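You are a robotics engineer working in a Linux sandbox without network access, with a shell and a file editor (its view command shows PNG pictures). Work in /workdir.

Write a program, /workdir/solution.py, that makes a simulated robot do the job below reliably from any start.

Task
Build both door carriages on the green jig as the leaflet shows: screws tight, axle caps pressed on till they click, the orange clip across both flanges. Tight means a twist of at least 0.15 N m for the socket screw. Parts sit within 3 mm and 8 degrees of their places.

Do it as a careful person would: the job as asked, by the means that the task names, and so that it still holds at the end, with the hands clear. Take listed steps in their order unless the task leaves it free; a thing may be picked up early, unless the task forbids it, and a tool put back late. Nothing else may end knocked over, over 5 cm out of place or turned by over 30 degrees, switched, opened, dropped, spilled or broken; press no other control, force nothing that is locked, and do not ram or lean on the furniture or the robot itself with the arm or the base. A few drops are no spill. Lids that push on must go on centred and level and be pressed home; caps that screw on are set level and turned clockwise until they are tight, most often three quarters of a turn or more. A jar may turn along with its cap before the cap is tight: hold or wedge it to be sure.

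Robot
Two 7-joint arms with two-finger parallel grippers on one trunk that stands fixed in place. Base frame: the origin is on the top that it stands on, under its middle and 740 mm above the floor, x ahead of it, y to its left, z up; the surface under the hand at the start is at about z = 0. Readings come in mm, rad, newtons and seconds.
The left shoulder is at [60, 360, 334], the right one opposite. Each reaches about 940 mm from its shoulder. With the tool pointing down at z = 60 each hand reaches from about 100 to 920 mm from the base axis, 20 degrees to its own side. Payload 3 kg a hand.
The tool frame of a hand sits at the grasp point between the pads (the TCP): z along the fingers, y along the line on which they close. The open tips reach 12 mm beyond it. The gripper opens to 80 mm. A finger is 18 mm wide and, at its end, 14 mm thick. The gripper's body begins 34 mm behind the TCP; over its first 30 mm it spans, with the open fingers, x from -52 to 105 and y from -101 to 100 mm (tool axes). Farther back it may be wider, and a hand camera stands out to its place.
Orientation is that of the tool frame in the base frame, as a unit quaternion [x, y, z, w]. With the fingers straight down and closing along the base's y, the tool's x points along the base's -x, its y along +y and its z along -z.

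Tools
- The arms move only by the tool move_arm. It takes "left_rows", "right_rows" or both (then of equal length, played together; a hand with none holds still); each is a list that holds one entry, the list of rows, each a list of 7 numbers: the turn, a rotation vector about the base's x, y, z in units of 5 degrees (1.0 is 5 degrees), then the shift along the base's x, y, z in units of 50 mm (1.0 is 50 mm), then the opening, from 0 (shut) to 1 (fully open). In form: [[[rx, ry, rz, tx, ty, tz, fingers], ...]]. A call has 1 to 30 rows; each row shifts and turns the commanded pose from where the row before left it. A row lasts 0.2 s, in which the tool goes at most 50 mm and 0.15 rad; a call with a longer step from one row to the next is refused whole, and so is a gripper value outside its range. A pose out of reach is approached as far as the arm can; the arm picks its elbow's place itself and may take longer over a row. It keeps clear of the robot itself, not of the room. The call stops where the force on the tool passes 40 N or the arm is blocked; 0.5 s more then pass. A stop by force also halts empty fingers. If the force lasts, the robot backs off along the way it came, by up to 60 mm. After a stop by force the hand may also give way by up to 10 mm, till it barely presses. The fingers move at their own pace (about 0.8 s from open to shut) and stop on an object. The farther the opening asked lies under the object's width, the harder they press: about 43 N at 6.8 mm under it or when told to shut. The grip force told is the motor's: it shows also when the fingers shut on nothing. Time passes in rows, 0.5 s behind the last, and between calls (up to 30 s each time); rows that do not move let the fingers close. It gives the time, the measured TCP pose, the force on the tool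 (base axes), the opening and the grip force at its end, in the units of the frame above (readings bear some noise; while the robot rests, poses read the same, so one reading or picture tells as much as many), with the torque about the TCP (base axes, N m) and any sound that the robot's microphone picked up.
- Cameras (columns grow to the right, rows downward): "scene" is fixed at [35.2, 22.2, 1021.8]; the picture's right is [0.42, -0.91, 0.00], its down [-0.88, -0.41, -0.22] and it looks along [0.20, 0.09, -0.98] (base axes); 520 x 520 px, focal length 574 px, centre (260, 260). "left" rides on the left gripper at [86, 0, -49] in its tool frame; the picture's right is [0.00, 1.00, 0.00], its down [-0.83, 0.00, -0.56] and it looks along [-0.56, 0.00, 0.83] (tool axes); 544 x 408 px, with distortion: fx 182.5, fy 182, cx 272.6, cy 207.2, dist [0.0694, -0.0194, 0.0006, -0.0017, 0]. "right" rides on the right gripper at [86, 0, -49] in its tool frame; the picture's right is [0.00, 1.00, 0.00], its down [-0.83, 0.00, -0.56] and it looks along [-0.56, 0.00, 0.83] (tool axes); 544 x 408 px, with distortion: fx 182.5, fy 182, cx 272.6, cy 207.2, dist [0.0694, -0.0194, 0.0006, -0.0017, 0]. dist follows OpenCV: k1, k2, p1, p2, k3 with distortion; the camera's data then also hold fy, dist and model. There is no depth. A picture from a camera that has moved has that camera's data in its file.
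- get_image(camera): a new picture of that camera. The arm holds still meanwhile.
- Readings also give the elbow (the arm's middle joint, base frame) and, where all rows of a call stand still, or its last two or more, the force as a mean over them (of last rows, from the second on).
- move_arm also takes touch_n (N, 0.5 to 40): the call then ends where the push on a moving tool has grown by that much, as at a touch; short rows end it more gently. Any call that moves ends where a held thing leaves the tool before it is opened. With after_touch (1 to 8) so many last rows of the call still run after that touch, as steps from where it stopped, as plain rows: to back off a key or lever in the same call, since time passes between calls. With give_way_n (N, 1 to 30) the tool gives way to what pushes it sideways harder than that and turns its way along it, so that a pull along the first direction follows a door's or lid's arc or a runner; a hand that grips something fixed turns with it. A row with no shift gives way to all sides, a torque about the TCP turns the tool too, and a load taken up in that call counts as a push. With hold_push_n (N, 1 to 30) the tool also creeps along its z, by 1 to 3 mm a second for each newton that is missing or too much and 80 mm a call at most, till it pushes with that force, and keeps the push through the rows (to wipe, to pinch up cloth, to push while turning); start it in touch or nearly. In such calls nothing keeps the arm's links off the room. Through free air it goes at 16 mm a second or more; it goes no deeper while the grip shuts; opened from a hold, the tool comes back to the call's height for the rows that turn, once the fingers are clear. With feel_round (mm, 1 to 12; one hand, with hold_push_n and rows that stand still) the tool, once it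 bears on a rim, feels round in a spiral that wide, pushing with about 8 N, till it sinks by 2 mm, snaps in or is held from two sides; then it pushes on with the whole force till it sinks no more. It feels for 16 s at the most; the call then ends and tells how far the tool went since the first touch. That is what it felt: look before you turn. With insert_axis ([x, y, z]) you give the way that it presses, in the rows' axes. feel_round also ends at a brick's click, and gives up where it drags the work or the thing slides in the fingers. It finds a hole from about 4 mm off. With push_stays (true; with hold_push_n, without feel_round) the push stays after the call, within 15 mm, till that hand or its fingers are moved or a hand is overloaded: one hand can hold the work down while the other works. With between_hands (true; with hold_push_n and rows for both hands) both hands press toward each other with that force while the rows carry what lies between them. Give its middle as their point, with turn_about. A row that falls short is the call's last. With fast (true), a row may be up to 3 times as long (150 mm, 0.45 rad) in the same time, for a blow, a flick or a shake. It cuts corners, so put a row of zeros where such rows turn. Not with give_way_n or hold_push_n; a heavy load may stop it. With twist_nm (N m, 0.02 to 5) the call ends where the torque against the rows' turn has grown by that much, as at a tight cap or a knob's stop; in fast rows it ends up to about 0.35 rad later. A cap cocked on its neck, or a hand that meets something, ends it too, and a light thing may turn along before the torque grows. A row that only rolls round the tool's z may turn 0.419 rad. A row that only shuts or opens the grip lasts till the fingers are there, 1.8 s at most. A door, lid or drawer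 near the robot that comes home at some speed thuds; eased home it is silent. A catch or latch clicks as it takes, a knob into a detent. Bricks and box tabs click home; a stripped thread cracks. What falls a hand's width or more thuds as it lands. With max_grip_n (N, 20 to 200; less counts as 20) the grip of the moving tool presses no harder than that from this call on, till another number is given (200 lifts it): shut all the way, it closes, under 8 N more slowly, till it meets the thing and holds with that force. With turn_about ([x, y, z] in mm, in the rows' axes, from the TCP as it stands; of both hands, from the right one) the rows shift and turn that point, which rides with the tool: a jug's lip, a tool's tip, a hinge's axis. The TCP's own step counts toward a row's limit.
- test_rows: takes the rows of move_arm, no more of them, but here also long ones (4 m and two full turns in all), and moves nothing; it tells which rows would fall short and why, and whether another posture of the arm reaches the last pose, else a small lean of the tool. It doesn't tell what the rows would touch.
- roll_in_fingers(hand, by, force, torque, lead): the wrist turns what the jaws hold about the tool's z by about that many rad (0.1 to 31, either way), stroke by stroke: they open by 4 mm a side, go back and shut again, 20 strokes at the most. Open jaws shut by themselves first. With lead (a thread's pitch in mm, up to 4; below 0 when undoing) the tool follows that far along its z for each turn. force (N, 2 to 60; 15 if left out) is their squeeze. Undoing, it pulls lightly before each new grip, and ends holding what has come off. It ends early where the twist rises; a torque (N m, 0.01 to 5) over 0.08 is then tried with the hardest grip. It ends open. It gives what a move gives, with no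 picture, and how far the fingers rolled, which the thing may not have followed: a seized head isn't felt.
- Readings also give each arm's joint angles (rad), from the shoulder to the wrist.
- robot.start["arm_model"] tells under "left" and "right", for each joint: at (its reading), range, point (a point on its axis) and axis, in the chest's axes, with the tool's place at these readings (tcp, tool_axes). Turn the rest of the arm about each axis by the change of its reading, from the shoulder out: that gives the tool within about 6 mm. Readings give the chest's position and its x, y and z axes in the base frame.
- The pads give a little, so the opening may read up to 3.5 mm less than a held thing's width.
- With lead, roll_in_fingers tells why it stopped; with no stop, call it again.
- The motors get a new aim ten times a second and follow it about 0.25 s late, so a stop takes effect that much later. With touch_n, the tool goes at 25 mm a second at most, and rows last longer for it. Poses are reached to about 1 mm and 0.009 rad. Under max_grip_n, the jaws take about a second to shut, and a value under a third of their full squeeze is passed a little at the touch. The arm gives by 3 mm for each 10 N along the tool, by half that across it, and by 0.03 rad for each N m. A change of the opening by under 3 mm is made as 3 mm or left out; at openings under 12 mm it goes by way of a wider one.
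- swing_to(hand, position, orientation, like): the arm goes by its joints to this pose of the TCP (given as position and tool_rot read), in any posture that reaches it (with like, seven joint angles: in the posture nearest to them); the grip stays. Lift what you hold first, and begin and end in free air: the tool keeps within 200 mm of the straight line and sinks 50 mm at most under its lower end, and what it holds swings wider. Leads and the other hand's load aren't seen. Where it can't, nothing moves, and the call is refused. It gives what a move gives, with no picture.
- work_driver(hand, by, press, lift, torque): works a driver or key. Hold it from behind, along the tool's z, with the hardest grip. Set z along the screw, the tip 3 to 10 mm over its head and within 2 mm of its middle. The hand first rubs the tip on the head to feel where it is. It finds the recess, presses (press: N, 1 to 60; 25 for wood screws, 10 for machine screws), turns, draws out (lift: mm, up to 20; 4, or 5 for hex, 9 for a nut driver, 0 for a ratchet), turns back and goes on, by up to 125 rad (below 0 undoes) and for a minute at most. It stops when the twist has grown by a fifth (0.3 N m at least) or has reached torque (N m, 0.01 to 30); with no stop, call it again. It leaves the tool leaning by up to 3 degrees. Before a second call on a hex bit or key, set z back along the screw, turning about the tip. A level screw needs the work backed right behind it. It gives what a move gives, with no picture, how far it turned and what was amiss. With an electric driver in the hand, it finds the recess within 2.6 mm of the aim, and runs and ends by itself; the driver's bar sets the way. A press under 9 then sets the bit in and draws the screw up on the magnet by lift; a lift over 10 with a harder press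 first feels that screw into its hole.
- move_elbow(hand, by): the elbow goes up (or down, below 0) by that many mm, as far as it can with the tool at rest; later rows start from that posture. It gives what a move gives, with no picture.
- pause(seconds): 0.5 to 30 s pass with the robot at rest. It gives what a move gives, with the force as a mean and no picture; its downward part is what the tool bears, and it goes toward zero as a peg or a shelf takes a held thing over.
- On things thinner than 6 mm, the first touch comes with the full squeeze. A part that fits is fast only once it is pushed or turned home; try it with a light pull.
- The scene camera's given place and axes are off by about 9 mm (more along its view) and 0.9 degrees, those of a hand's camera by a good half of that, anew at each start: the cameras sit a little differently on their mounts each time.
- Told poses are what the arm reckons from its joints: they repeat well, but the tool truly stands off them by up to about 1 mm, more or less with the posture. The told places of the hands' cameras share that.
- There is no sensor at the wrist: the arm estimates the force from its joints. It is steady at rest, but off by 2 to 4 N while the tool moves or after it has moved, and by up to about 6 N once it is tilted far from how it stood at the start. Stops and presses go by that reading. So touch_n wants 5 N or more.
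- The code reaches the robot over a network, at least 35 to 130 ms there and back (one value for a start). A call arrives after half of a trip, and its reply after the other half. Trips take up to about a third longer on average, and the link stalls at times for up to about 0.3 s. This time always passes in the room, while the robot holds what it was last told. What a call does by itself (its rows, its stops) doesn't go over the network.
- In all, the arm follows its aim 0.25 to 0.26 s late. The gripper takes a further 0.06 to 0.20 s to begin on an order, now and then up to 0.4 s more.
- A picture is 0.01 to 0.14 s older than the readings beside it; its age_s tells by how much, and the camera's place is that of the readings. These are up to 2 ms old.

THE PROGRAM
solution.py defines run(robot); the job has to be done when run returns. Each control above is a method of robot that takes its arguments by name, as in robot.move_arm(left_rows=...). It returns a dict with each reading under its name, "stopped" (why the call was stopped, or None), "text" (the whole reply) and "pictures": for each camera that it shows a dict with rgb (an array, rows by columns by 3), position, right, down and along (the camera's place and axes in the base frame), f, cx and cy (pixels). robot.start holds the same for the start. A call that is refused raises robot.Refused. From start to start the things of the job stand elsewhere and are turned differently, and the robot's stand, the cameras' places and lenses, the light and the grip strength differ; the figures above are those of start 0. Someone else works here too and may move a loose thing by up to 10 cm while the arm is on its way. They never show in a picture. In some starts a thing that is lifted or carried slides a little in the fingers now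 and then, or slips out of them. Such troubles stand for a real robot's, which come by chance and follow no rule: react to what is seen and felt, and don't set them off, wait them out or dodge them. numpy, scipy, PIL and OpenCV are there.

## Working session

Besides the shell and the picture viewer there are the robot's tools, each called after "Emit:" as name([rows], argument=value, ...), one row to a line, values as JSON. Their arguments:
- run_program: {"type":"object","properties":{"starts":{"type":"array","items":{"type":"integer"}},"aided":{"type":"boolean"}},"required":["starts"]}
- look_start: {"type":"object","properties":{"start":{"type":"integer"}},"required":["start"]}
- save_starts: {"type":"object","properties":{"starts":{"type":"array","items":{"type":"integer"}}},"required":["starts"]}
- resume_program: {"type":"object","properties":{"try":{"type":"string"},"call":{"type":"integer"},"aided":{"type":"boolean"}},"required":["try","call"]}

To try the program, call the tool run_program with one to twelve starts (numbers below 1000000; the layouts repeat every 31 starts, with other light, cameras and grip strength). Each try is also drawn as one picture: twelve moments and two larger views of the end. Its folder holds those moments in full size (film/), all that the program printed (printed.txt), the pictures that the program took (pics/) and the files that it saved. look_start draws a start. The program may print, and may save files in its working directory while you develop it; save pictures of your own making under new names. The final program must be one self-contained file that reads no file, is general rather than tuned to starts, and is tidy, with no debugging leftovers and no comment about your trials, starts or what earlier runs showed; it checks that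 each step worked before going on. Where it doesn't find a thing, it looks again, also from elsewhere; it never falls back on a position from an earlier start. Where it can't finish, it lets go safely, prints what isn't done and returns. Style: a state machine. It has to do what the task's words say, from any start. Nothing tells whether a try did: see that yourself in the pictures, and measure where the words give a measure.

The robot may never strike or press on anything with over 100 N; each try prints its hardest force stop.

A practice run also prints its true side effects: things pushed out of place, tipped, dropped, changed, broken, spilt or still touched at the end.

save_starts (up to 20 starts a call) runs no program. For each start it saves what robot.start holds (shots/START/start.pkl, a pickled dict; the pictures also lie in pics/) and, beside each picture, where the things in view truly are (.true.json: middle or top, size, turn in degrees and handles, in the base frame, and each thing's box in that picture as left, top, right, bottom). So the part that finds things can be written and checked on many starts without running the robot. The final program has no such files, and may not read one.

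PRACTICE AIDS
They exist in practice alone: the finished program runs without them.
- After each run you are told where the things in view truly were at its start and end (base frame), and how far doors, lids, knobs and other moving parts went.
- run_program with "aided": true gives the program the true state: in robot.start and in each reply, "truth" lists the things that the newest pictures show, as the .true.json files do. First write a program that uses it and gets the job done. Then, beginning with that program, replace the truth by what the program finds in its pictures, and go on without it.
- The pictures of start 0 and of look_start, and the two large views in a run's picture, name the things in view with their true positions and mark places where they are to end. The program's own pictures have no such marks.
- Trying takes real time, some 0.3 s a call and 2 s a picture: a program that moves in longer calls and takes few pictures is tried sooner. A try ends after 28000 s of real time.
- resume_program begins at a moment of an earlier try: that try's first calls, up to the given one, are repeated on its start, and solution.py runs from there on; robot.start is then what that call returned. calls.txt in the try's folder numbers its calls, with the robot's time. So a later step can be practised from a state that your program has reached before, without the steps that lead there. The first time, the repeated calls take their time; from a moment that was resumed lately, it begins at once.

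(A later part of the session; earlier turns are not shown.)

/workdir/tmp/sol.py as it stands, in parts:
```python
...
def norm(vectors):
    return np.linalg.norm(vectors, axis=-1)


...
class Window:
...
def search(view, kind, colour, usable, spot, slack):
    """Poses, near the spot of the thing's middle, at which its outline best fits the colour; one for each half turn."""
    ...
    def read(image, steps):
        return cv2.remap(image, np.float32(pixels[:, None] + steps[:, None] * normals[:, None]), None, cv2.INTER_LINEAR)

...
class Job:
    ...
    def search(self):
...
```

```bash
cd /workdir; sed -n 1,245p src/70_plan.py
```

```text
# -------------------------------------------------------------------------------------------- planning

@dataclass(eq=False)
class Place:
    """Where one part belongs: at its anchors, which are points on the places that carry it."""
    name: str
    kind: Kind
    anchors: list
    entry: float = 0.0                          # how far above its seat the part first meets what carries it
    drop: float = 0.0                           # how far above its seat it is let go
    push: float = 7.0                           # the force with which it is lowered
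    part: Thing = None
    turned: float = 0.0                         # degrees by which its screw has been turned
    done: bool = False

    @property
    def seat(self):
        poses = [carrier.pose for carrier, _ in self.anchors]
        points = np.array([carry(pose, point) for pose, (_, point) in zip(poses, self.anchors)])
        along = points[-1] - points[0] if len(points) > 1 else poses[0][:3, 0]
        return frame(*points.mean(0), np.degrees(np.arctan2(along[1], along[0])))

    @property
    def pose(self):
        return self.part.pose if self.part else self.seat

    @property
    def hover(self):
        """How far above its seat the part is clear of everything on the jig."""
        return 58 - self.seat[2, 3]


def lay_out(jig):
    """All places, in the leaflet's order."""
    base = Place('jig', JIG, [], part=jig)
    sides = {'left': -1, 'right': 1}
    brackets = [Place(f'{side} bracket', BRACKET, [(base, (75 * sign, 1, 18))], 10) for side, sign in sides.items()]
    blocks = [Place(f'block on the {on.name}', BLOCK, [(on, (0, 7, 4))], 6) for on in brackets]
    screws = [Place(f'screw in the {on.name}', SCREW, [(on, (0, -6.5, 4))], 14, 2.2) for on in brackets]
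    axles = [(f'{side} axle of the {on.name}', on, 37 * sign) for on in brackets for side, sign in sides.items()]
    wheels = [Place(f'wheel on the {name}', WHEEL, [(on, (x, 15.5, 6))], 19.5, 3.5) for name, on, x in axles]
    caps = [Place(f'cap on the {name}', CAP, [(on, (x, 15.5, 19))], 7) for name, on, x in axles]
    clip = Place('clip', CLIP, [(brackets[0], (43, -31.5, 15)), (brackets[1], (-43, -31.5, 15))], 11, push=13)
    return brackets + blocks + screws + wheels + caps + [clip]


@dataclass
class Site:
    """A spot for the fingers on a part that lies in its usual way, in the frame of the top under it."""
    pose: np.ndarray                            # the fingers close along its y
    width: float
    cost: float = 0.0
    fits: bool = True                           # whether the part can go to its place in this grip


SITES = {
    BRACKET: [Site(frame(x, -31.5, 12.5 + 2 * (x != 0)), 4, abs(x) / 8, abs(x) < 30) for x in (0, -26, 26, -46, 46)],
    BLOCK: [Site(frame(0, y, 8, 90), 22, abs(y) / 3) for y in (0, -14, 14)]
    + [Site(frame(z=8), 51, 2, False), Site(frame(0, -6, 7, roll=90), 14, 2, False)],
    SCREW: [Site(frame(21.6, 0, 6.2), 13), Site(frame(13, 0, 6.2, 90), 27, 3, False)],
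    WHEEL: [Site(frame(0, 0, 6.5, yaw), 34) for yaw in range(0, 180, 15)] + [Site(frame(z=6, roll=90), 12, 2, False)],
    CAP: [Site(frame(0, 0, 6.5, yaw), 16) for yaw in range(0, 180, 15)] + [Site(frame(z=6, roll=90), 12, 2, False)],
    CLIP: [Site(frame(x, 0, 8), 14, abs(x) / 6, abs(x) < 20) for x in (0, -15, 15, -34, 34, -43, 43)]
    + [Site(frame(x, 0, 9, roll=90), 18, 2, False) for x in (0, -34, 34)],
}
LANDINGS = {        # ways to let a stray part go: its axis, that axis's angle from upright, leeway, turns still needed
    BRACKET: [(2, 0, 30, 0), (2, 90, 20, 1)],
    BLOCK: [(2, 0, 25, 0), (0, 0, 20, 1), (0, 180, 20, 1)],
    SCREW: [(2, 79, 35, 0)],
    WHEEL: [(2, 0, 45, 0), (2, 180, 45, 0)],
    CAP: [(2, 0, 33, 0), (2, 90, 22, 1)],
    CLIP: [(2, 0, 15, 0), (0, 0, 3, 1), (0, 180, 3, 1)],
}


@dataclass
class Manner:
    """A family of grips that is tried at each site."""
    tilts: tuple
    skews: tuple = (0,)                         # degrees by which the closing fingers may turn the part
    lifts: tuple = (0, 2.5)                     # how far above the site the fingers may stay
    shorts: tuple = (0,)                        # how far short of the site they may stay
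    spares: tuple = (15, 7)                     # how much wider than the part they open
    swivels: tuple = (0.0,)                     # how far the elbow is swung aside
    asides: tuple = (0,)                        # how far one closing finger may sweep the part toward the other
    rise: float = 55.0                          # how far back from the grip the way in begins
    slack: float = 0.0                          # how much nearer than usual the hand may come to its own arm
    least: float = 0.0                          # the room that has to be left beyond the usual margins


FITTING = Manner((0, 11, -11), lifts=(0,))
FITTING_SCREW = Manner((45, 41, 49), lifts=(0,))
PLAIN = Manner((0, 11, -11, 22, -22, 34, 45, 53, -45), skews=(0, 22, -22))
CRAMPED = Manner((0, -20, 20, 34, 45, 50, 53, 56), (0, 9, -9, 18, -18, 36, -36), (0, 4.5), (0, 2.5, 5), (8,),
                 (0, 0.5, -0.5), rise=35, slack=13, least=-1.2)
SWEEPING = replace(CRAMPED, tilts=(0, -18, -25, 34, 45, 53, 56), skews=(0, 18, -18), lifts=(0,), shorts=(0, 4, 7),
                   asides=(9, -9, 18, -18, 28, -28))
PINCH = np.array([4.0, 8.0])                    # how far the TCP stays behind a site along the fingers, and above it
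SHOVE = 55.0                                    # how far a part is pushed to get it into the open
BACK = 110.0                                    # behind this x a part is hard to reach and near the table's edge
STAGE_COST = 12.0                               # cost of laying a part down and taking it again
TURN_COST = 30.0                                # cost of each further turn that a stray part needs
STROKE = 72.0                                   # degrees that the fingers can turn a screw between flange and block


def loosened(width):
    """The opening at which the fingers just let go of a part."""
    return max(width + 6.5, 13.0)


def droop(tilt):
    """How far the finger tips of a tilted tool reach below its TCP."""
    return TIP * np.cos(np.radians(tilt)) + 9 * abs(np.sin(np.radians(tilt)))


def lowest(tilt):
    """How low over a top the TCP of a tilted tool can be."""
    return max(1.2 + droop(tilt), 15.2 + 1.25 * (tilt - 53))


def backed_off(poses, by):
    """Tool poses drawn back, half along the fingers and half upward."""
    return shifted(poses, by * unit(UP - poses[..., :3, 2]))


@dataclass
class Grip:
    """One way for one arm to take a part, or else to shove it."""
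    arm: Arm
    thing: Thing
    manner: Manner
    local: np.ndarray                           # the tool in the frame of the top under the part
    held: np.ndarray                            # the part in the tool frame, once the fingers have closed
    width: float
    opening: float
    cost: float
    shove: np.ndarray = None                    # the shift by which the shut fingers push the part
    posture: np.ndarray = None                  # at the hover

    @property
    def pose(self):
        return self.thing.ground @ self.local

    @property
    def hover(self):
        return backed_off(self.pose, self.manner.rise)

    @property
    def load(self):
        return Thing(self.thing.kind, self.held)


def cheapest(grips):
    return min(filter(None, grips), key=lambda grip: grip.cost, default=None)


def ways_to_hold(thing, manner):
    """For each grip in that manner the tool pose, the part's pose in it, its width, the room to add, and a cost."""
    kind, fitting = thing.kind, manner in (FITTING, FITTING_SCREW)
    flips, ideal = ((0,), 45) if manner is FITTING_SCREW else ((0, 180), 0)
    lifts = PLAIN.lifts if thing.pose[2, 3] > 8 else manner.lifts
    for site in SITES[kind]:
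        spot = thing.lie @ inverse(kind.rest) @ site.pose
        point, across = spot[:3, 3], spot[:3, 1]
        yaw, slope = np.degrees([np.arctan2(-across[0], across[1]), np.arcsin(across[2].clip(-1, 1))])
        if abs(slope) > 27 or fitting and not site.fits:
            continue
        turnable = kind.period or abs(thing.lie[2, 2]) < 0.8
        most = (19 if kind is SCREW and not site.fits else 90) if turnable else 1
        for skew in [skew for skew in manner.skews if abs(skew) < most]:
            turned = frame(*point, yaw + skew) @ inverse(frame(*point, yaw, roll=slope)) @ thing.lie
            for flip, tilt, lift, short in itertools.product(flips, manner.tilts, lifts, manner.shorts):
                back = PINCH[0] * np.sin(np.radians(tilt)) + np.copysign(short, tilt)
                height = max(point[2] + PINCH[1], lowest(tilt)) + lift
                if short > 3 and abs(tilt) > 25 and kind is not WHEEL or height - droop(tilt) > point[2] + 1.5:
                    continue
                local = frame(*point[:2], height, yaw + flip + skew) @ tool_frame(back, 0, 0, 0, tilt)
                cost = site.cost + abs(tilt - ideal) / 5 + (abs(skew) + abs(slope)) / 3 + 1.5 * (lift + short)
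                for aside in manner.asides:
                    yield (local @ frame(y=aside), inverse(local) @ turned, site.width, abs(skew) / 2 + 2 * abs(aside),
                           cost + abs(aside) / 2.5)


TILTS = np.array([tool_frame(0, 0, 0, 0, tilt) for tilt in range(-60, 57, 2)])


def landing(load):
    """How best to lay a stray part down: a cost, the turns still needed then, and its pose over the table."""
    poses = TILTS @ load.pose
    low = carry(poses, load.kind.skin)[..., 2].min(1)
    hand = np.minimum(carry(TILTS, FINGER)[..., 2].min(1), (carry(TILTS, PALM[:, :3])[..., 2] - PALM[:, 3] - 3).min(1))
    fall = np.maximum(low - hand + 0.7, 0)
    options = [(3 * TURN_COST + 20 * np.abs(TILTS[:, 2, 0]), 3)]
    for axis, angle, leeway, turns in LANDINGS[load.kind]:
        off = np.abs(np.degrees(np.arccos(poses[:, 2, axis].clip(-1, 1))) - angle) / leeway
        options.append((np.where(off < 1, turns * TURN_COST + 18 * off ** 2, np.inf), turns))
    costs, turns = min(((costs + fall + np.maximum(fall - 5, 0) ** 2, turns) for costs, turns in options),
                       key=lambda option: option[0].min())
    best = np.argmin(costs)
    return costs[best], turns, shifted(poses[best], (fall - low)[best] * UP)


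class Planner:
    """Chooses grips, poses over the jig, free spots and viewpoints that the arms can reach without touching."""

    def __init__(self, room):
        self.room = room
        self.spoilt = []                        # tool poses from which a try came to nothing

    @contextmanager
    def trying(self, pose):
        """If what is done from this tool pose ends in trouble, others are preferred from then on."""
        try:
            yield
        except Trouble as trouble:
            if not isinstance(trouble, Dropped):
                self.spoilt.append(pose)
            raise

    def failures(self, poses):
        """How many tries from near each tool pose have come to nothing."""
        return sum((norm(poses[:, :3, 3] - pose[:3, 3]) < 25) & (norm(turn_between(poses, pose)) < 0.3)
                   for pose in self.spoilt)

    def effort(self, arm, postures, poses):
        """A cost for going to each posture: for the way, for a long reach, and for having failed there."""
        start = arm.joints if arm is self.room.working else arm.parking
        cost = 0.5 * norm((postures - start) * [1, 1, 1, 1, 1, 1, 0.5]) + 1.5 * (arm is not self.room.working)
        cost += np.maximum(norm((poses[:, :3, 3] - arm.chain.shoulder)[:, :2]) - 650, 0) / 60
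        return cost + 12 * self.failures(poses)

    def free(self, arm, poses, opening, load=None, skip=(), seeds=None, swivel=0.0, slack=0.0):
        """Postures for the tool poses, and the room around each; far below 0 where one is out of reach."""
        postures, fine = arm.chain.solve(poses, seeds, swivel)
        room = np.full(len(poses), -FAR)
        if fine.any():
            room[fine] = self.room.clearance(arm, postures[fine], opening, load, skip, slack)
        return postures, room

    def neighbours(self, thing, within, skip=()):
        return [other for other in self.room.obstacles if other is not thing and other not in skip
                and other.distance(thing.skin).min() < within]

    def grips(self, thing, manner, skip=()):
```

```bash
cd /workdir; cat > tmp/st.py <<'E'
import glob,re,collections,numpy as np
rows=collections.defaultdict(list)
for f in sorted(glob.glob('runs/0[56]*/log.txt')):
    st=None
    for l in open(f):
        if l.startswith('=='): st=l.split()[1]
        m=re.search(r"refit (\w+) \['(\w+)'\].*sup ([\d.]+) out ([-\d.]+) fill ([\d.]+) -> (\[.*?\]) [-\d.]+ ?(TRUE d=(\[.*?\]) yaw=\S+ tilt=(\S+))?",l)
        if m and st in('CHECK','REVIEW','TIGHTEN') and m[2] in('SETTLED','ON_TOP'):
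            d=np.linalg.norm(eval(m[8])) if m[7] else -1
            rows[(m[1],st)].append((float(m[3]),float(m[4]),float(m[5]),d,float(m[9]) if m[7] else -1,f))
for k,v in sorted(rows.items()):
    g=np.array([r[:3] for r in v if 0<=r[3]<3.5 and r[4]<8]); 
    if len(g): print(k,len(g),'good pct0/2/10/50 sup',np.percentile(g[:,0],[0,2,10,50]).round(2),'out',np.percentile(g[:,1],[0,2,10,50]).round(2),'fill',np.percentile(g[:,2],[0,2,10,50]).round(2))
    if k[1]=='CHECK':
        for r in v:
            if (r[3]>=3.5 or r[4]>=8) and r[0]>0.2: print('     bad',np.round(r[:5],2),r[5])
E
python tmp/st.py
```

```text
('block', 'CHECK') 76 good pct0/2/10/50 sup [0.57 0.6  0.64 0.73] out [0.78 0.8  0.84 0.89] fill [0.98 0.98 1.   1.  ]
('block', 'REVIEW') 80 good pct0/2/10/50 sup [0.   0.   0.43 0.66] out [0.   0.1  0.55 0.82] fill [0.   0.   0.91 0.98]
('bracket', 'CHECK') 76 good pct0/2/10/50 sup [0.51 0.52 0.59 0.65] out [0.73 0.74 0.76 0.81] fill [0.94 0.95 0.96 0.97]
('bracket', 'REVIEW') 72 good pct0/2/10/50 sup [0.47 0.56 0.58 0.66] out [0.34 0.39 0.43 0.61] fill [0.66 0.66 0.69 0.78]
('cap', 'CHECK') 147 good pct0/2/10/50 sup [0.42 0.55 0.64 0.69] out [0.72 0.78 0.81 0.84] fill [0.84 0.98 1.   1.  ]
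     bad [  0.42  -0.     0.   125.08  90.  ] runs/060_start337/log.txt
     bad [  0.29  -0.     0.   124.24  90.  ] runs/060_start337/log.txt
('cap', 'REVIEW') 157 good pct0/2/10/50 sup [0.   0.   0.41 0.67] out [0.   0.   0.65 0.85] fill [0.   0.   0.89 1.  ]
('clip', 'CHECK') 36 good pct0/2/10/50 sup [0.64 0.7  0.73 0.84] out [0.75 0.76 0.77 0.8 ] fill [0.97 0.98 1.   1.  ]
('clip', 'REVIEW') 36 good pct0/2/10/50 sup [0.68 0.7  0.74 0.84] out [0.28 0.42 0.66 0.76] fill [0.43 0.63 0.78 0.94]
('screw', 'CHECK') 74 good pct0/2/10/50 sup [0.35 0.37 0.45 0.58] out [0.37 0.37 0.39 0.43] fill [0.64 0.68 0.78 0.91]
     bad [ 0.35  0.12  0.33 10.55 76.  ] runs/061_start320/log.txt
('screw', 'REVIEW') 82 good pct0/2/10/50 sup [0.   0.   0.05 0.8 ] out [0.   0.   0.17 0.43] fill [0.   0.   0.01 0.34]
('screw', 'TIGHTEN') 74 good pct0/2/10/50 sup [0.38 0.43 0.66 0.77] out [0.28 0.3  0.35 0.4 ] fill [0.27 0.28 0.48 0.58]
('wheel', 'CHECK') 148 good pct0/2/10/50 sup [0.47 0.52 0.54 0.6 ] out [0.2  0.22 0.28 0.38] fill [0.94 0.95 0.97 0.99]
('wheel', 'REVIEW') 154 good pct0/2/10/50 sup [0.   0.   0.39 0.62] out [-0.24 -0.15 -0.11  0.  ] fill [0.   0.   0.71 0.82]
```

```bash
cd /workdir; cat > tmp/st2.py <<'E'
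import glob,re,collections,numpy as np
for f in sorted(glob.glob('runs/0[456]*/log.txt')):
    st=None; cur=None
    for l in open(f):
        if l.startswith('=='):
            st=l.split()[1]; kind=l.split()[2]
            if st=='CARRY' and kind=='screw': cur=dict(t=[],s=[],fr=[],n=l.split()[-1],tr='')
            if st=='CHOOSE' and cur:
                if cur['fr'] or cur['tr'] or any(t>3 for t in cur['t']) or any(abs(s)>1.3 for s in cur['s']): print(f[5:-8],cur)
                cur=None
        if cur:
            m=re.search(r"refit screw \['SLID'\] moved (\[.*?\]).*sup ([\d.]+).*?(tilt=(\S+))?$",l)
            if m:
                cur['s'].append(eval(m[1])[2])
                if m[4]: cur['t'].append(float(m[4]))
            if 'feel_round' in l: cur['fr'].append(l.split("touch:")[-1].strip()[:40])
            if 'TROUBLE' in l: cur['tr']+=l.strip()[10:50]
E
python tmp/st2.py; grep -c "== CARRY screw" runs/0[456]*/log.txt | awk -F: '{s+=$2} END{print s}'
```

```text
041_start0 {'t': [], 's': [], 'fr': [], 'n': '#376', 'tr': ' the part left the fingers the screw in the left bracket does not '}
041_start0 {'t': [1.0, 1.0], 's': [-5.2, -0.7], 'fr': [], 'n': '#404', 'tr': ''}
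041_start0 {'t': [1.0, 1.0], 's': [-0.4, 4.2], 'fr': [], 'n': '#553', 'tr': ''}
041_start1 {'t': [], 's': [], 'fr': [], 'n': '#279', 'tr': ' the part left the fingers'}
041_start10 {'t': [], 's': [], 'fr': [], 'n': '#253', 'tr': ' the part left the fingers'}
041_start3 {'t': [], 's': [], 'fr': [], 'n': '#463', 'tr': ' the part left the fingers'}
041_start6 {'t': [], 's': [], 'fr': [], 'n': '#274', 'tr': ' the part left the fingers'}
041_start9 {'t': [], 's': [], 'fr': [], 'n': '#283', 'tr': ' the part left the fingers'}
042_start14 {'t': [], 's': [], 'fr': [], 'n': '#678', 'tr': ' the part left the fingers'}
042_start20 {'t': [0.0, 1.0], 's': [0.1, 1.9], 'fr': [], 'n': '#396', 'tr': ''}
044_start49 {'t': [2.0, 2.0], 's': [-3.2, -0.6], 'fr': [], 'n': '#350', 'tr': ''}
044_start51 {'t': [1.0, 1.0], 's': [-0.0, 2.9], 'fr': [], 'n': '#423', 'tr': ''}
045_start68 {'t': [0.0, 0.0], 's': [1.9, 2.9], 'fr': [], 'n': '#171', 'tr': ''}
045_start69 {'t': [8.0, 7.0, 8.0], 's': [1.6, -1.2, -1.3], 'fr': ["[4.2, 1.0, -11.2]', 'stopped in row 3 (r"], 'n': '#220', 'tr': ''}
045_start82 {'t': [1.0, 1.0], 's': [1.7, 0.1], 'fr': [], 'n': '#421', 'tr': ''}
048_start93 {'t': [1.0, 1.0], 's': [-0.4, 3.3], 'fr': [], 'n': '#398', 'tr': ''}
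049_start126 {'t': [], 's': [], 'fr': [], 'n': '#411', 'tr': ' the part left the fingers'}
051_start107 {'t': [80.0], 's': [-1.2], 'fr': [], 'n': '#263', 'tr': ' the right arm fell short'}
051_start107 {'t': [1.0, 0.0], 's': [-0.3, 2.3], 'fr': [], 'n': '#281', 'tr': ''}
051_start124 {'t': [], 's': [], 'fr': [], 'n': '#235', 'tr': ' the part left the fingers'}
051_start128 {'t': [], 's': [], 'fr': [], 'n': '#170', 'tr': ' the part left the fingers'}
051_start200 {'t': [0.0, 0.0], 's': [-0.1, 2.2], 'fr': [], 'n': '#483', 'tr': ''}
053_start26 {'t': [], 's': [], 'fr': [], 'n': '#256', 'tr': ' the part left the fingers'}
060_start314 {'t': [0.0, 0.0], 's': [0.4, 1.5], 'fr': [], 'n': '#340', 'tr': ''}
060_start336 {'t': [1.0, 0.0], 's': [-3.0, -0.3], 'fr': [], 'n': '#308', 'tr': ''}
060_start337 {'t': [1.0, 1.0], 's': [-3.2, 0.5], 'fr': [], 'n': '#374', 'tr': ''}
061_start316 {'t': [3.0, 6.0, 6.0], 's': [0.5, 2.0, 2.1], 'fr': ["[-2.7, 2.1, -5.6]', 'stopped in row 3 (r"], 'n': '#206', 'tr': ''}
061_start317 {'t': [], 's': [], 'fr': [], 'n': '#189', 'tr': ' the part left the fingers'}
061_start318 {'t': [1.0, 1.0], 's': [-0.3, 1.9], 'fr': [], 'n': '#294', 'tr': ''}
061_start319 {'t': [10.0, 10.0, 11.0], 's': [0.2, 1.0, -2.2], 'fr': ["[3.5, -1.8, -12.0]', 'stopped in row 3 ("], 'n': '#371', 'tr': ''}
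061_start320 {'t': [9.0, 9.0, 12.0], 's': [-3.6, 0.1, 0.2], 'fr': ["[-2.0, 2.9, -9.4]']"], 'n': '#217', 'tr': ''}
205
```

```bash
cd /workdir; python - <<'E'
import glob,re
for f in sorted(glob.glob('runs/0[3456]*/log.txt')):
    L=open(f).read().split('\n'); st=None; prev=0
    for i,l in enumerate(L):
        if l.startswith('=='): st=l
        m=re.match(r'\s+#(\d+) ([\d.]+) ',l)
        if 'feel_round' in l and m:
            nxt=[x for x in L[i+1:i+25] if 'TROUBLE' in x or x.startswith('== CHOOSE')][:1]
            print(f[5:-8],st.split()[2],m[1],'dt',round(float(m[2])-prev,1),l.split('touch:')[-1][:190].replace('stopped in row','row'),'|',nxt and nxt[0].strip()[:40])
        if m: prev=float(m[2])
E
```

```text
031_start36 block 138 dt 3.7  [-1.9, 1.1, -7.8]', 'row 3 (left hand): it sank and bears again, or is held from two sides; the commanded pose is now the measured one'] | []
031_start37 right 130 dt 18.0  [-0.4, -0.1, -0.2]'] | []
031_start38 right 122 dt 10.7  [0.0, 0.2, -0.2]', 'row 3 (left hand): it sank and bears again, or is held from two sides; the commanded pose is now the measured one'] | []
031_start41 left 66 dt 18.2  [0.0, 0.7, -0.4]'] | == CHOOSE left bracket #71
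031_start41 right 112 dt 5.2  [0.6, -0.8, 0.1]', 'row 3 (right hand): it sank and bears again, or is held from two sides; the commanded pose is now the measured one'] | []
032_start11 left 108 dt 5.0  [-0.8, -0.8, 0.0]', 'row 3 (right hand): it sank and bears again, or is held from two sides; the commanded pose is now the measured one'] | == CHOOSE left bracket #112
032_start11 right 128 dt 3.7  [-0.8, -0.5, -9.2]', 'row 3 (right hand): it sank and bears again, or is held from two sides; the commanded pose is now the measured one'] | == CHOOSE right bracket #132
032_start11 block 185 dt 1.7       #185 307.9 move_ r n=3 {'hold_push_n': 8, 'feel_round': 4} at [336.7, -194.7, 39.0] F[1.0, -1.5, 2.9] op 21.6 ['row 3 (right hand): the force on the tool passed its limit at | == CHOOSE block on the right bracket #18
032_start11 cap 549 dt 3.6  [-0.1, 0.9, -1.0]', 'heard: snap', 'row 3 (left hand): it sank and bears again, or is held from two sides; the commanded pose is now the measured one'] | == CHOOSE cap on the left axle of the le
032_start11 cap 572 dt 3.4  [-0.8, 0.0, -6.6]', 'heard: snap', 'row 3 (left hand): it sank and bears again, or is held from two sides; the commanded pose is now the measured one'] | == CHOOSE cap on the right axle of the l
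032_start11 cap 596 dt 3.0  [0.0, -0.3, -1.0]', 'heard: snap', 'row 3 (left hand): it sank and bears again, or is held from two sides; the commanded pose is now the measured one'] | == CHOOSE cap on the left axle of the ri
032_start11 cap 640 dt 3.0  [0.1, 0.3, -1.2]', 'heard: snap', 'row 3 (left hand): it sank and bears again, or is held from two sides; the commanded pose is now the measured one'] | == CHOOSE cap on the right axle of the r
032_start2 cap 564 dt 4.5  [-0.6, 0.5, -0.9]', 'heard: snap', 'row 3 (right hand): it sank and bears again, or is held from two sides; the commanded pose is now the measured one'] | == CHOOSE cap on the left axle of the le
032_start2 cap 590 dt 4.7  [0.6, 1.5, -7.1]', 'heard: snap', 'row 3 (left hand): it sank and bears again, or is held from two sides; the commanded pose is now the measured one'] | == CHOOSE cap on the right axle of the l
032_start2 cap 611 dt 4.4  [0.1, 0.6, -1.0]', 'heard: snap', 'row 3 (left hand): it sank and bears again, or is held from two sides; the commanded pose is now the measured one'] | == CHOOSE cap on the left axle of the ri
032_start2 cap 649 dt 3.8  [0.2, 2.3, -6.5]', 'heard: snap', 'row 3 (left hand): it sank and bears again, or is held from two sides; the commanded pose is now the measured one'] | == CHOOSE cap on the right axle of the r
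032_start3 block 110 dt 13.0  [-0.6, -1.4, 0.0]', 'row 3 (right hand): it sank and bears again, or is held from two sides; the commanded pose is now the measured one'] | == CHOOSE block on the left bracket #114
032_start3 block 130 dt 5.3  [0.0, -1.2, 0.1]', 'row 3 (right hand): it sank and bears again, or is held from two sides; the commanded pose is now the measured one'] | == CHOOSE block on the right bracket #13
032_start3 cap 541 dt 2.8  [-0.4, 0.0, -1.1]', 'heard: snap', 'row 3 (left hand): it sank and bears again, or is held from two sides; the commanded pose is now the measured one'] | == CHOOSE cap on the left axle of the le
032_start3 cap 560 dt 4.2  [0.0, 0.6, -1.5]', 'heard: snap', 'row 3 (left hand): it sank and bears again, or is held from two sides; the commanded pose is now the measured one'] | == CHOOSE cap on the right axle of the l
032_start3 cap 578 dt 5.0  [0.2, -0.7, -1.3]', 'heard: snap', 'row 3 (left hand): it sank and bears again, or is held from two sides; the commanded pose is now the measured one'] | == CHOOSE cap on the left axle of the ri
032_start3 cap 617 dt 3.5  [-1.4, 2.2, -6.6]', 'heard: snap', 'row 3 (left hand): it sank and bears again, or is held from two sides; the commanded pose is now the measured one'] | == CHOOSE cap on the right axle of the r
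032_start4 block 157 dt 6.0  [-1.6, 0.8, 0.0]', 'row 3 (left hand): it sank and bears again, or is held from two sides; the commanded pose is now the measured one'] | == CHOOSE block on the right bracket #16
032_start4 cap 513 dt 4.2  [-0.2, -0.6, -0.9]', 'heard: snap', 'row 3 (right hand): it sank and bears again, or is held from two sides; the commanded pose is now the measured one'] | == CHOOSE cap on the left axle of the le
032_start4 cap 532 dt 2.1  [-0.2, -0.1, -0.9]', 'heard: snap', 'row 3 (right hand): it sank and bears again, or is held from two sides; the commanded pose is now the measured one'] | == CHOOSE cap on the right axle of the l
032_start4 cap 559 dt 2.8  [0.1, 0.5, -1.2]', 'heard: snap', 'row 3 (left hand): it sank and bears again, or is held from two sides; the commanded pose is now the measured one'] | == CHOOSE cap on the left axle of the ri
032_start4 cap 580 dt 2.8  [-0.3, 1.4, -6.5]', 'heard: snap', 'row 3 (left hand): it sank and bears again, or is held from two sides; the commanded pose is now the measured one'] | == CHOOSE cap on the right axle of the r
032_start7 left 85 dt 5.6  [-0.5, -0.8, 0.0]', 'row 3 (right hand): it sank and bears again, or is held from two sides; the commanded pose is now the measured one'] | == CHOOSE left bracket #89
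032_start7 wheel 430 dt 12.1  [-0.6, 0.3, -1.4]', 'row 3 (right hand): it sank and bears again, or is held from two sides; the commanded pose is now the measured one'] | == CHOOSE wheel on the left axle of the 
032_start7 wheel 474 dt 6.2  [-0.1, -0.4, -19.0]', 'row 3 (left hand): it sank and bears again, or is held from two sides; the commanded pose is now the measured one'] | == CHOOSE wheel on the left axle of the 
032_start7 cap 517 dt 1.8  [-0.4, 0.2, -0.9]', 'heard: snap', 'row 3 (left hand): it sank and bears again, or is held from two sides; the commanded pose is now the measured one'] | == CHOOSE cap on the left axle of the le
032_start7 cap 539 dt 1.8  [-0.5, 0.2, -0.8]', 'heard: snap', 'row 3 (left hand): it sank and bears again, or is held from two sides; the commanded pose is now the measured one'] | == CHOOSE cap on the right axle of the l
032_start7 cap 560 dt 3.3  [-0.8, -0.3, -1.1]', 'heard: snap', 'row 3 (left hand): it sank and bears again, or is held from two sides; the commanded pose is now the measured one'] | == CHOOSE cap on the left axle of the ri
032_start7 cap 582 dt 2.3  [-0.2, 0.4, -1.1]', 'heard: snap', 'row 3 (left hand): it sank and bears again, or is held from two sides; the commanded pose is now the measured one'] | == CHOOSE cap on the right axle of the r
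032_start8 left 86 dt 9.3  [-0.2, 0.2, -0.1]', 'row 3 (right hand): it sank and bears again, or is held from two sides; the commanded pose is now the measured one'] | == CHOOSE left bracket #90
032_start8 block 129 dt 2.5  [0.0, -0.6, -7.0]', 'row 3 (right hand): it sank and bears again, or is held from two sides; the commanded pose is now the measured one'] | == CHOOSE block on the left bracket #133
032_start8 block 149 dt 6.3  [-1.7, -0.1, 0.1]', 'row 3 (right hand): it sank and bears again, or is held from two sides; the commanded pose is now the measured one'] | == CHOOSE block on the right bracket #15
032_start8 cap 491 dt 3.9  [-0.7, 0.2, -1.2]', 'heard: snap', 'row 3 (right hand): it sank and bears again, or is held from two sides; the commanded pose is now the measured one'] | == CHOOSE cap on the left axle of the le
032_start8 cap 514 dt 4.0  [-0.5, 0.0, -1.0]', 'heard: snap', 'row 3 (right hand): it sank and bears again, or is held from two sides; the commanded pose is now the measured one'] | == CHOOSE cap on the right axle of the l
032_start8 cap 543 dt 2.9  [-0.5, 0.5, -0.9]', 'heard: snap', 'row 3 (left hand): it sank and bears again, or is held from two sides; the commanded pose is now the measured one'] | == CHOOSE cap on the left axle of the ri
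032_start8 cap 562 dt 3.7  [0.4, 1.4, -0.9]', 'heard: snap', 'row 3 (left hand): it sank and bears again, or is held from two sides; the commanded pose is now the measured one'] | == CHOOSE cap on the right axle of the r
033_start1 block 153 dt 5.7  [-1.6, -1.2, 0.1]', 'row 3 (right hand): it sank and bears again, or is held from two sides; the commanded pose is now the measured one'] | == CHOOSE block on the left bracket #157
033_start1 screw 406 dt 5.9  [-3.8, 2.0, -10.7]', 'row 3 (left hand): it sank and bears again, or is held from two sides; the commanded pose is now the measured one'] | == CHOOSE screw in the block on the righ
033_start1 wheel 705 dt 11.9  [0.3, 1.0, -0.8]', 'row 3 (left hand): it sank and bears again, or is held from two sides; the commanded pose is now the measured one'] | == CHOOSE wheel on the right axle of the
033_start1 cap 835 dt 4.1  [-0.4, -0.2, -1.2]', 'heard: snap', 'row 3 (right hand): it sank and bears again, or is held from two sides; the commanded pose is now the measured one'] | == CHOOSE cap on the left axle of the le
033_start1 cap 858 dt 2.6  [-0.5, -0.4, -1.0]', 'heard: snap', 'row 3 (right hand): it sank and bears again, or is held from two sides; the commanded pose is now the measured one'] | == CHOOSE cap on the right axle of the l
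033_start1 cap 930 dt 2.7  [0.1, 0.2, -0.8]', 'heard: snap', 'row 3 (right hand): it sank and bears again, or is held from two sides; the commanded pose is now the measured one'] | == CHOOSE cap on the left axle of the ri
033_start1 cap 955 dt 4.1  [-0.8, 2.7, -6.6]', 'heard: snap', 'row 3 (left hand): it sank and bears again, or is held from two sides; the commanded pose is now the measured one'] | == CHOOSE cap on the right axle of the r
033_start10 right 121 dt 5.4  [0.4, -0.8, 0.1]', 'row 3 (right hand): it sank and bears again, or is held from two sides; the commanded pose is now the measured one'] | == CHOOSE right bracket #125
033_start10 screw 382 dt 7.3  [-1.3, 2.3, -2.0]', 'row 3 (right hand): it sank and bears again, or is held from two sides; the commanded pose is now the measured one'] | !! TROUBLE the screw in the block on the
033_start10 screw 384 dt 8.0  [1.2, -2.3, -1.5]', 'row 3 (right hand): it sank and bears again, or is held from two sides; the commanded pose is now the measured one'] | !! TROUBLE the screw in the block on the
033_start10 screw 417 dt 17.2  [2.3, 1.1, -2.0]'] | !! TROUBLE the screw in the block on the
033_start10 screw 419 dt 10.5  [-7.3, 1.9, -6.4]', 'row 3 (right hand): it sank and bears again, or is held from two sides; the commanded pose is now the measured one'] | !! TROUBLE the screw in the block on the
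033_start5 left 111 dt 2.9  [-0.5, 0.7, -8.9]', 'row 3 (left hand): it sank and bears again, or is held from two sides; the commanded pose is now the measured one'] | == CHOOSE left bracket #115
033_start5 right 151 dt 5.8  [-0.6, 0.6, -0.1]', 'row 3 (left hand): it sank and bears again, or is held from two sides; the commanded pose is now the measured one'] | == CHOOSE right bracket #155
033_start5 block 171 dt 5.5  [-1.7, 0.8, 0.3]', 'row 3 (left hand): it sank and bears again, or is held from two sides; the commanded pose is now the measured one'] | == CHOOSE block on the left bracket #175
033_start5 cap 731 dt 4.4  [0.1, 0.6, -1.0]', 'heard: snap', 'row 3 (right hand): it sank and bears again, or is held from two sides; the commanded pose is now the measured one'] | == CHOOSE cap on the left axle of the le
033_start5 cap 853 dt 3.2  [-0.3, 0.3, -6.5]', 'heard: snap', 'row 3 (left hand): it sank and bears again, or is held from two sides; the commanded pose is now the measured one'] | == CHOOSE cap on the right axle of the l
033_start5 cap 876 dt 2.2  [0.0, 0.7, -0.9]', 'heard: snap', 'row 3 (left hand): it sank and bears again, or is held from two sides; the commanded pose is now the measured one'] | == CHOOSE cap on the left axle of the ri
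033_start5 cap 916 dt 4.6  [0.2, 0.6, -0.9]', 'heard: snap', 'row 3 (left hand): it sank and bears again, or is held from two sides; the commanded pose is now the measured one'] | == CHOOSE cap on the right axle of the r
033_start6 block 324 dt 7.7  [-0.3, -0.5, 0.1]', 'row 3 (right hand): it sank and bears again, or is held from two sides; the commanded pose is now the measured one'] | == CHOOSE block on the right bracket #32
033_start6 wheel 663 dt 18.6  [-0.4, 0.9, -0.5]'] | == CHOOSE wheel on the left axle of the 
033_start6 wheel 685 dt 18.6  [-0.7, 0.3, -0.4]'] | == CHOOSE wheel on the right axle of the
033_start6 cap 842 dt 2.2  [-0.4, 0.0, -1.2]', 'heard: snap', 'row 3 (left hand): it sank and bears again, or is held from two sides; the commanded pose is now the measured one'] | == CHOOSE cap on the left axle of the le
033_start6 cap 863 dt 2.2  [-0.3, 0.3, -1.7]', 'heard: snap', 'row 3 (left hand): it sank and bears again, or is held from two sides; the commanded pose is now the measured one'] | == CHOOSE cap on the right axle of the l
033_start6 cap 882 dt 2.4  [-0.7, 0.8, -1.1]', 'heard: snap', 'row 3 (left hand): it sank and bears again, or is held from two sides; the commanded pose is now the measured one'] | == CHOOSE cap on the left axle of the ri
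033_start6 cap 919 dt 2.8  [0.4, 0.6, -0.9]', 'heard: snap', 'row 3 (left hand): it sank and bears again, or is held from two sides; the commanded pose is now the measured one'] | == CHOOSE cap on the right axle of the r
033_start9 wheel 582 dt 18.6  [0.3, -0.4, -1.6]'] | == CHOOSE wheel on the right axle of the
033_start9 cap 789 dt 4.0  [0.3, -0.9, -1.1]', 'heard: snap', 'row 3 (right hand): it sank and bears again, or is held from two sides; the commanded pose is now the measured one'] | == CHOOSE cap on the left axle of the le
033_start9 cap 811 dt 2.3  [0.1, -0.5, -1.2]', 'heard: snap', 'row 3 (right hand): it sank and bears again, or is held from two sides; the commanded pose is now the measured one'] | == CHOOSE cap on the right axle of the l
033_start9 cap 829 dt 4.1  [-0.4, -0.3, -1.0]', 'heard: snap', 'row 3 (right hand): it sank and bears again, or is held from two sides; the commanded pose is now the measured one'] | == CHOOSE cap on the left axle of the ri
041_start0 right 207 dt 6.4  [-0.3, 0.9, 0.0]', 'row 3 (left hand): it sank and bears again, or is held from two sides; the commanded pose is now the measured one'] | == CHOOSE right bracket #211
041_start0 block 357 dt 6.2  [-1.7, -0.5, 0.0]', 'row 3 (left hand): it sank and bears again, or is held from two sides; the commanded pose is now the measured one'] | == CHOOSE block on the right bracket #36
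041_start0 wheel 851 dt 19.4  [0.6, 2.1, -1.2]'] | == CHOOSE wheel on the right axle of the
041_start0 cap 992 dt 2.5  [-0.6, -1.2, -6.3]', 'heard: snap', 'row 3 (right hand): it sank and bears again, or is held from two sides; the commanded pose is now the measured one'] | == CHOOSE cap on the left axle of the le
< truncated lines 76-562 >
....0]', 'head pan, tilt: [0.112, 1.068]'] | == CHOOSE wheel on the left axle of the 
060_start398 cap 802 dt 4.2  [-0.3, -0.6, -3.3]', 'head pan, tilt: [0.112, 1.068]', 'heard: snap', 'row 3 (right hand): it sank and bears again, or is held from two sides; the commanded pose is now the measu | == CHOOSE cap on the left axle of the le
060_start398 cap 824 dt 2.3  [-0.3, 0.0, -1.7]', 'head pan, tilt: [0.112, 1.068]', 'heard: snap', 'row 3 (right hand): it sank and bears again, or is held from two sides; the commanded pose is now the measur | == CHOOSE cap on the right axle of the l
060_start398 cap 845 dt 2.8  [-0.3, -0.2, -2.2]', 'head pan, tilt: [0.112, 1.068]', 'heard: snap', 'row 3 (right hand): it sank and bears again, or is held from two sides; the commanded pose is now the measu | == CHOOSE cap on the left axle of the ri
060_start398 cap 871 dt 2.1  [0.2, 0.3, -1.0]', 'head pan, tilt: [0.112, 1.068]', 'heard: snap', 'row 3 (left hand): it sank and bears again, or is held from two sides; the commanded pose is now the measured | == CHOOSE cap on the right axle of the r
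061_start311 left 70 dt 13.2  [-0.4, 0.1, -0.1]', 'row 3 (left hand): it sank and bears again, or is held from two sides; the commanded pose is now the measured one'] | == CHOOSE left bracket #74
061_start311 wheel 505 dt 18.3  [1.0, 0.7, -0.5]'] | == CHOOSE wheel on the right axle of the
061_start311 cap 575 dt 3.7  [0.2, 0.5, -1.4]', 'heard: snap', 'row 3 (left hand): it sank and bears again, or is held from two sides; the commanded pose is now the measured one'] | == CHOOSE cap on the left axle of the le
061_start311 cap 608 dt 4.3  [-0.1, 2.4, -7.9]', 'heard: snap', 'row 3 (left hand): it sank and bears again, or is held from two sides; the commanded pose is now the measured one'] | == CHOOSE cap on the right axle of the l
061_start311 cap 675 dt 4.2  [-0.3, 0.6, -1.4]', 'heard: snap', 'row 3 (left hand): it sank and bears again, or is held from two sides; the commanded pose is now the measured one'] | == CHOOSE cap on the right axle of the r
061_start312 left 128 dt 5.0  [-0.4, -0.8, 0.1]', 'row 3 (left hand): it sank and bears again, or is held from two sides; the commanded pose is now the measured one'] | == CHOOSE left bracket #132
061_start312 cap 642 dt 3.2  [-0.5, -0.6, -6.3]', 'heard: snap', 'row 3 (right hand): it sank and bears again, or is held from two sides; the commanded pose is now the measured one'] | == CHOOSE cap on the left axle of the le
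061_start312 cap 674 dt 3.0  [0.2, -0.5, -1.9]', 'heard: snap', 'row 3 (left hand): it sank and bears again, or is held from two sides; the commanded pose is now the measured one'] | == CHOOSE cap on the right axle of the l
061_start312 cap 694 dt 4.4  [-0.6, 0.4, -1.4]', 'heard: snap', 'row 3 (left hand): it sank and bears again, or is held from two sides; the commanded pose is now the measured one'] | == CHOOSE cap on the left axle of the ri
061_start312 cap 738 dt 5.5  [-0.5, 0.4, -1.0]', 'heard: snap', 'row 3 (right hand): it sank and bears again, or is held from two sides; the commanded pose is now the measured one'] | == CHOOSE cap on the right axle of the r
061_start313 left 66 dt 6.3  [-0.5, 0.8, 0.0]', 'row 3 (left hand): it sank and bears again, or is held from two sides; the commanded pose is now the measured one'] | == CHOOSE left bracket #70
061_start313 block 157 dt 3.2  [-0.8, 0.1, -7.8]', 'row 3 (right hand): it sank and bears again, or is held from two sides; the commanded pose is now the measured one'] | == CHOOSE block on the right bracket #16
061_start313 wheel 537 dt 3.3  [-0.7, -0.4, -18.2]', 'row 3 (left hand): it sank and bears again, or is held from two sides; the commanded pose is now the measured one'] | == CHOOSE wheel on the left axle of the 
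061_start313 cap 622 dt 2.3  [-0.6, 0.2, -0.8]', 'heard: snap', 'row 3 (left hand): it sank and bears again, or is held from two sides; the commanded pose is now the measured one'] | == CHOOSE cap on the left axle of the le
061_start313 cap 645 dt 3.0  [-0.7, 0.3, -6.4]', 'heard: snap', 'row 3 (left hand): it sank and bears again, or is held from two sides; the commanded pose is now the measured one'] | == CHOOSE cap on the right axle of the l
061_start313 cap 670 dt 4.7  [0.0, 0.6, -1.2]', 'heard: snap', 'row 3 (left hand): it sank and bears again, or is held from two sides; the commanded pose is now the measured one'] | == CHOOSE cap on the left axle of the ri
061_start313 cap 711 dt 3.4  [-0.5, 0.6, -1.0]', 'heard: snap', 'row 3 (left hand): it sank and bears again, or is held from two sides; the commanded pose is now the measured one'] | == CHOOSE cap on the right axle of the r
061_start316 right 135 dt 3.5  [0.1, 1.7, -9.8]', 'row 3 (left hand): it sank and bears again, or is held from two sides; the commanded pose is now the measured one'] | == CHOOSE right bracket #139
061_start316 block 188 dt 2.7  [-0.2, 0.4, -7.1]', 'row 3 (left hand): it sank and bears again, or is held from two sides; the commanded pose is now the measured one'] | == CHOOSE block on the right bracket #19
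061_start316 screw 223 dt 7.4  [-2.7, 2.1, -5.6]', 'row 3 (right hand): it sank and bears again, or is held from two sides; the commanded pose is now the measured one'] | == CHOOSE screw in the left bracket #227
061_start316 wheel 546 dt 18.5  [-1.1, -0.2, -0.4]'] | == CHOOSE wheel on the left axle of the 
061_start316 cap 608 dt 2.0  [-0.8, 0.5, -1.1]', 'heard: snap', 'row 3 (left hand): it sank and bears again, or is held from two sides; the commanded pose is now the measured one'] | == CHOOSE cap on the left axle of the le
061_start316 cap 629 dt 2.2  [-0.3, -0.1, -1.1]', 'heard: snap', 'row 3 (left hand): it sank and bears again, or is held from two sides; the commanded pose is now the measured one'] | == CHOOSE cap on the right axle of the l
061_start316 cap 655 dt 2.2  [-0.2, 0.2, -1.3]', 'heard: snap', 'row 3 (left hand): it sank and bears again, or is held from two sides; the commanded pose is now the measured one'] | == CHOOSE cap on the left axle of the ri
061_start316 cap 695 dt 4.4  [-0.6, -0.3, -1.9]', 'heard: snap', 'row 3 (left hand): it sank and bears again, or is held from two sides; the commanded pose is now the measured one'] | == CHOOSE cap on the right axle of the r
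061_start317 cap 663 dt 2.1  [-0.3, 0.3, -1.8]', 'heard: snap', 'row 3 (left hand): it sank and bears again, or is held from two sides; the commanded pose is now the measured one'] | == CHOOSE cap on the left axle of the le
061_start317 cap 685 dt 2.1  [-0.5, 0.2, -1.0]', 'heard: snap', 'row 3 (left hand): it sank and bears again, or is held from two sides; the commanded pose is now the measured one'] | == CHOOSE cap on the right axle of the l
061_start317 cap 708 dt 2.2  [-0.2, 0.1, -1.3]', 'heard: snap', 'row 3 (left hand): it sank and bears again, or is held from two sides; the commanded pose is now the measured one'] | == CHOOSE cap on the left axle of the ri
061_start317 cap 732 dt 2.3  [-0.2, 0.3, -2.0]', 'heard: snap', 'row 3 (left hand): it sank and bears again, or is held from two sides; the commanded pose is now the measured one'] | == CHOOSE cap on the right axle of the r
061_start318 left 92 dt 5.5  [-0.1, -0.8, 0.0]', 'row 3 (right hand): it sank and bears again, or is held from two sides; the commanded pose is now the measured one'] | == CHOOSE left bracket #96
061_start318 cap 558 dt 2.1  [-0.6, 0.2, -0.9]', 'heard: snap', 'row 3 (left hand): it sank and bears again, or is held from two sides; the commanded pose is now the measured one'] | == CHOOSE cap on the left axle of the le
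061_start318 cap 579 dt 2.9  [-0.9, -0.5, -0.5]', 'heard: snap', 'row 3 (left hand): it sank and bears again, or is held from two sides; the commanded pose is now the measured one'] | == CHOOSE cap on the right axle of the l
061_start318 cap 602 dt 2.2  [-0.2, 0.5, -1.0]', 'heard: snap', 'row 3 (left hand): it sank and bears again, or is held from two sides; the commanded pose is now the measured one'] | == CHOOSE cap on the left axle of the ri
061_start318 cap 625 dt 1.9  [-0.1, 0.0, -0.8]', 'heard: snap', 'row 3 (right hand): it sank and bears again, or is held from two sides; the commanded pose is now the measured one'] | == CHOOSE cap on the right axle of the r
061_start319 block 162 dt 7.8  [-1.3, 1.8, 0.1]', 'row 3 (left hand): it sank and bears again, or is held from two sides; the commanded pose is now the measured one'] | == CHOOSE block on the left bracket #166
061_start319 block 183 dt 2.9  [-0.1, 0.3, -7.1]', 'row 3 (left hand): it sank and bears again, or is held from two sides; the commanded pose is now the measured one'] | == CHOOSE block on the right bracket #18
061_start319 screw 382 dt 10.7  [3.5, -1.8, -12.0]', 'row 3 (right hand): it sank and bears again, or is held from two sides; the commanded pose is now the measured one'] | == CHOOSE screw in the right bracket #38
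061_start319 cap 599 dt 2.1  [-0.3, 0.2, -0.9]', 'heard: snap', 'row 3 (left hand): it sank and bears again, or is held from two sides; the commanded pose is now the measured one'] | == CHOOSE cap on the left axle of the le
061_start319 cap 620 dt 2.3  [-0.4, 0.3, -0.8]', 'heard: snap', 'row 3 (left hand): it sank and bears again, or is held from two sides; the commanded pose is now the measured one'] | == CHOOSE cap on the right axle of the l
061_start319 cap 642 dt 2.3  [0.0, 0.0, -1.5]', 'heard: snap', 'row 3 (left hand): it sank and bears again, or is held from two sides; the commanded pose is now the measured one'] | == CHOOSE cap on the left axle of the ri
061_start319 cap 667 dt 3.7  [-0.3, 0.0, -1.0]', 'heard: snap', 'row 3 (left hand): it sank and bears again, or is held from two sides; the commanded pose is now the measured one'] | == CHOOSE cap on the right axle of the r
061_start320 left 81 dt 3.0  [-0.7, 0.8, -9.0]', 'row 3 (left hand): it sank and bears again, or is held from two sides; the commanded pose is now the measured one'] | == CHOOSE left bracket #85
061_start320 right 123 dt 6.7  [0.1, -0.6, 0.3]', 'row 3 (right hand): it sank and bears again, or is held from two sides; the commanded pose is now the measured one'] | == CHOOSE right bracket #127
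061_start320 screw 227 dt 17.3  [-2.0, 2.9, -9.4]'] | == CHOOSE screw in the left bracket #231
061_start322 block 177 dt 17.9  [1.0, 0.3, -0.4]'] | == CHOOSE block on the left bracket #181
061_start322 cap 643 dt 4.3  [0.2, 0.2, -1.2]', 'heard: snap', 'row 3 (left hand): it sank and bears again, or is held from two sides; the commanded pose is now the measured one'] | == CHOOSE cap on the left axle of the le
061_start322 cap 685 dt 3.2  [-0.5, -1.8, -7.0]', 'heard: snap', 'row 3 (right hand): it sank and bears again, or is held from two sides; the commanded pose is now the measured one'] | == CHOOSE cap on the right axle of the l
061_start322 cap 727 dt 4.0  [-0.3, 0.2, -0.9]', 'heard: snap', 'row 3 (right hand): it sank and bears again, or is held from two sides; the commanded pose is now the measured one'] | == CHOOSE cap on the left axle of the ri
061_start322 cap 763 dt 1.9  [-0.6, -0.4, -0.7]', 'heard: snap', 'row 3 (right hand): it sank and bears again, or is held from two sides; the commanded pose is now the measured one'] | == CHOOSE cap on the right axle of the r
061_start325 right 120 dt 11.8  [-0.2, -0.5, -0.2]', 'row 3 (right hand): it sank and bears again, or is held from two sides; the commanded pose is now the measured one'] | == CHOOSE right bracket #124
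061_start325 block 192 dt 3.5  [-0.8, -0.2, -7.2]', 'row 3 (right hand): it sank and bears again, or is held from two sides; the commanded pose is now the measured one'] | == CHOOSE block on the right bracket #19
061_start325 cap 622 dt 4.4  [-0.3, 0.4, -2.2]', 'heard: snap', 'row 3 (left hand): it sank and bears again, or is held from two sides; the commanded pose is now the measured one'] | == CHOOSE cap on the left axle of the le
061_start325 cap 664 dt 2.3  [-0.7, -0.4, -0.9]', 'heard: snap', 'row 3 (right hand): it sank and bears again, or is held from two sides; the commanded pose is now the measured one'] | == CHOOSE cap on the right axle of the l
061_start325 cap 710 dt 3.2  [-0.6, -0.2, -2.9]', 'heard: snap', 'row 3 (left hand): it sank and bears again, or is held from two sides; the commanded pose is now the measured one'] | == CHOOSE cap on the left axle of the ri
061_start325 cap 760 dt 4.9  [0.4, 0.2, -2.6]', 'heard: snap', 'row 3 (left hand): it sank and bears again, or is held from two sides; the commanded pose is now the measured one'] | == CHOOSE cap on the right axle of the r
061_start326 cap 609 dt 2.4  [-0.8, -0.2, -6.0]', 'heard: snap', 'row 3 (right hand): it sank and bears again, or is held from two sides; the commanded pose is now the measured one'] | == CHOOSE cap on the left axle of the le
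061_start326 cap 634 dt 2.3  [-0.3, -0.3, -1.3]', 'heard: snap', 'row 3 (right hand): it sank and bears again, or is held from two sides; the commanded pose is now the measured one'] | == CHOOSE cap on the right axle of the l
061_start326 cap 660 dt 3.7  [-0.2, 1.3, -1.0]', 'heard: snap', 'row 3 (left hand): it sank and bears again, or is held from two sides; the commanded pose is now the measured one'] | == CHOOSE cap on the left axle of the ri
061_start326 cap 683 dt 2.3  [-0.5, -0.1, -1.7]', 'heard: snap', 'row 3 (right hand): it sank and bears again, or is held from two sides; the commanded pose is now the measured one'] | == CHOOSE cap on the right axle of the r
061_start327 block 195 dt 2.5  [-0.1, 0.3, -6.8]', 'row 3 (left hand): it sank and bears again, or is held from two sides; the commanded pose is now the measured one'] | == CHOOSE block on the left bracket #199
061_start327 block 223 dt 3.0  [-0.8, 0.1, -7.0]', 'row 3 (right hand): it sank and bears again, or is held from two sides; the commanded pose is now the measured one'] | == CHOOSE block on the right bracket #22
061_start327 cap 617 dt 2.9  [-0.7, 0.5, -6.4]', 'heard: snap', 'row 3 (left hand): it sank and bears again, or is held from two sides; the commanded pose is now the measured one'] | == CHOOSE cap on the left axle of the le
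061_start327 cap 637 dt 4.5  [0.0, 0.1, -1.1]', 'heard: snap', 'row 3 (left hand): it sank and bears again, or is held from two sides; the commanded pose is now the measured one'] | == CHOOSE cap on the right axle of the l
061_start327 cap 662 dt 2.1  [-0.5, 0.1, -1.0]', 'heard: snap', 'row 3 (right hand): it sank and bears again, or is held from two sides; the commanded pose is now the measured one'] | == CHOOSE cap on the left axle of the ri
061_start327 cap 700 dt 2.6  [-0.4, 0.0, -1.0]', 'heard: snap', 'row 3 (right hand): it sank and bears again, or is held from two sides; the commanded pose is now the measured one'] | == CHOOSE cap on the right axle of the r
```

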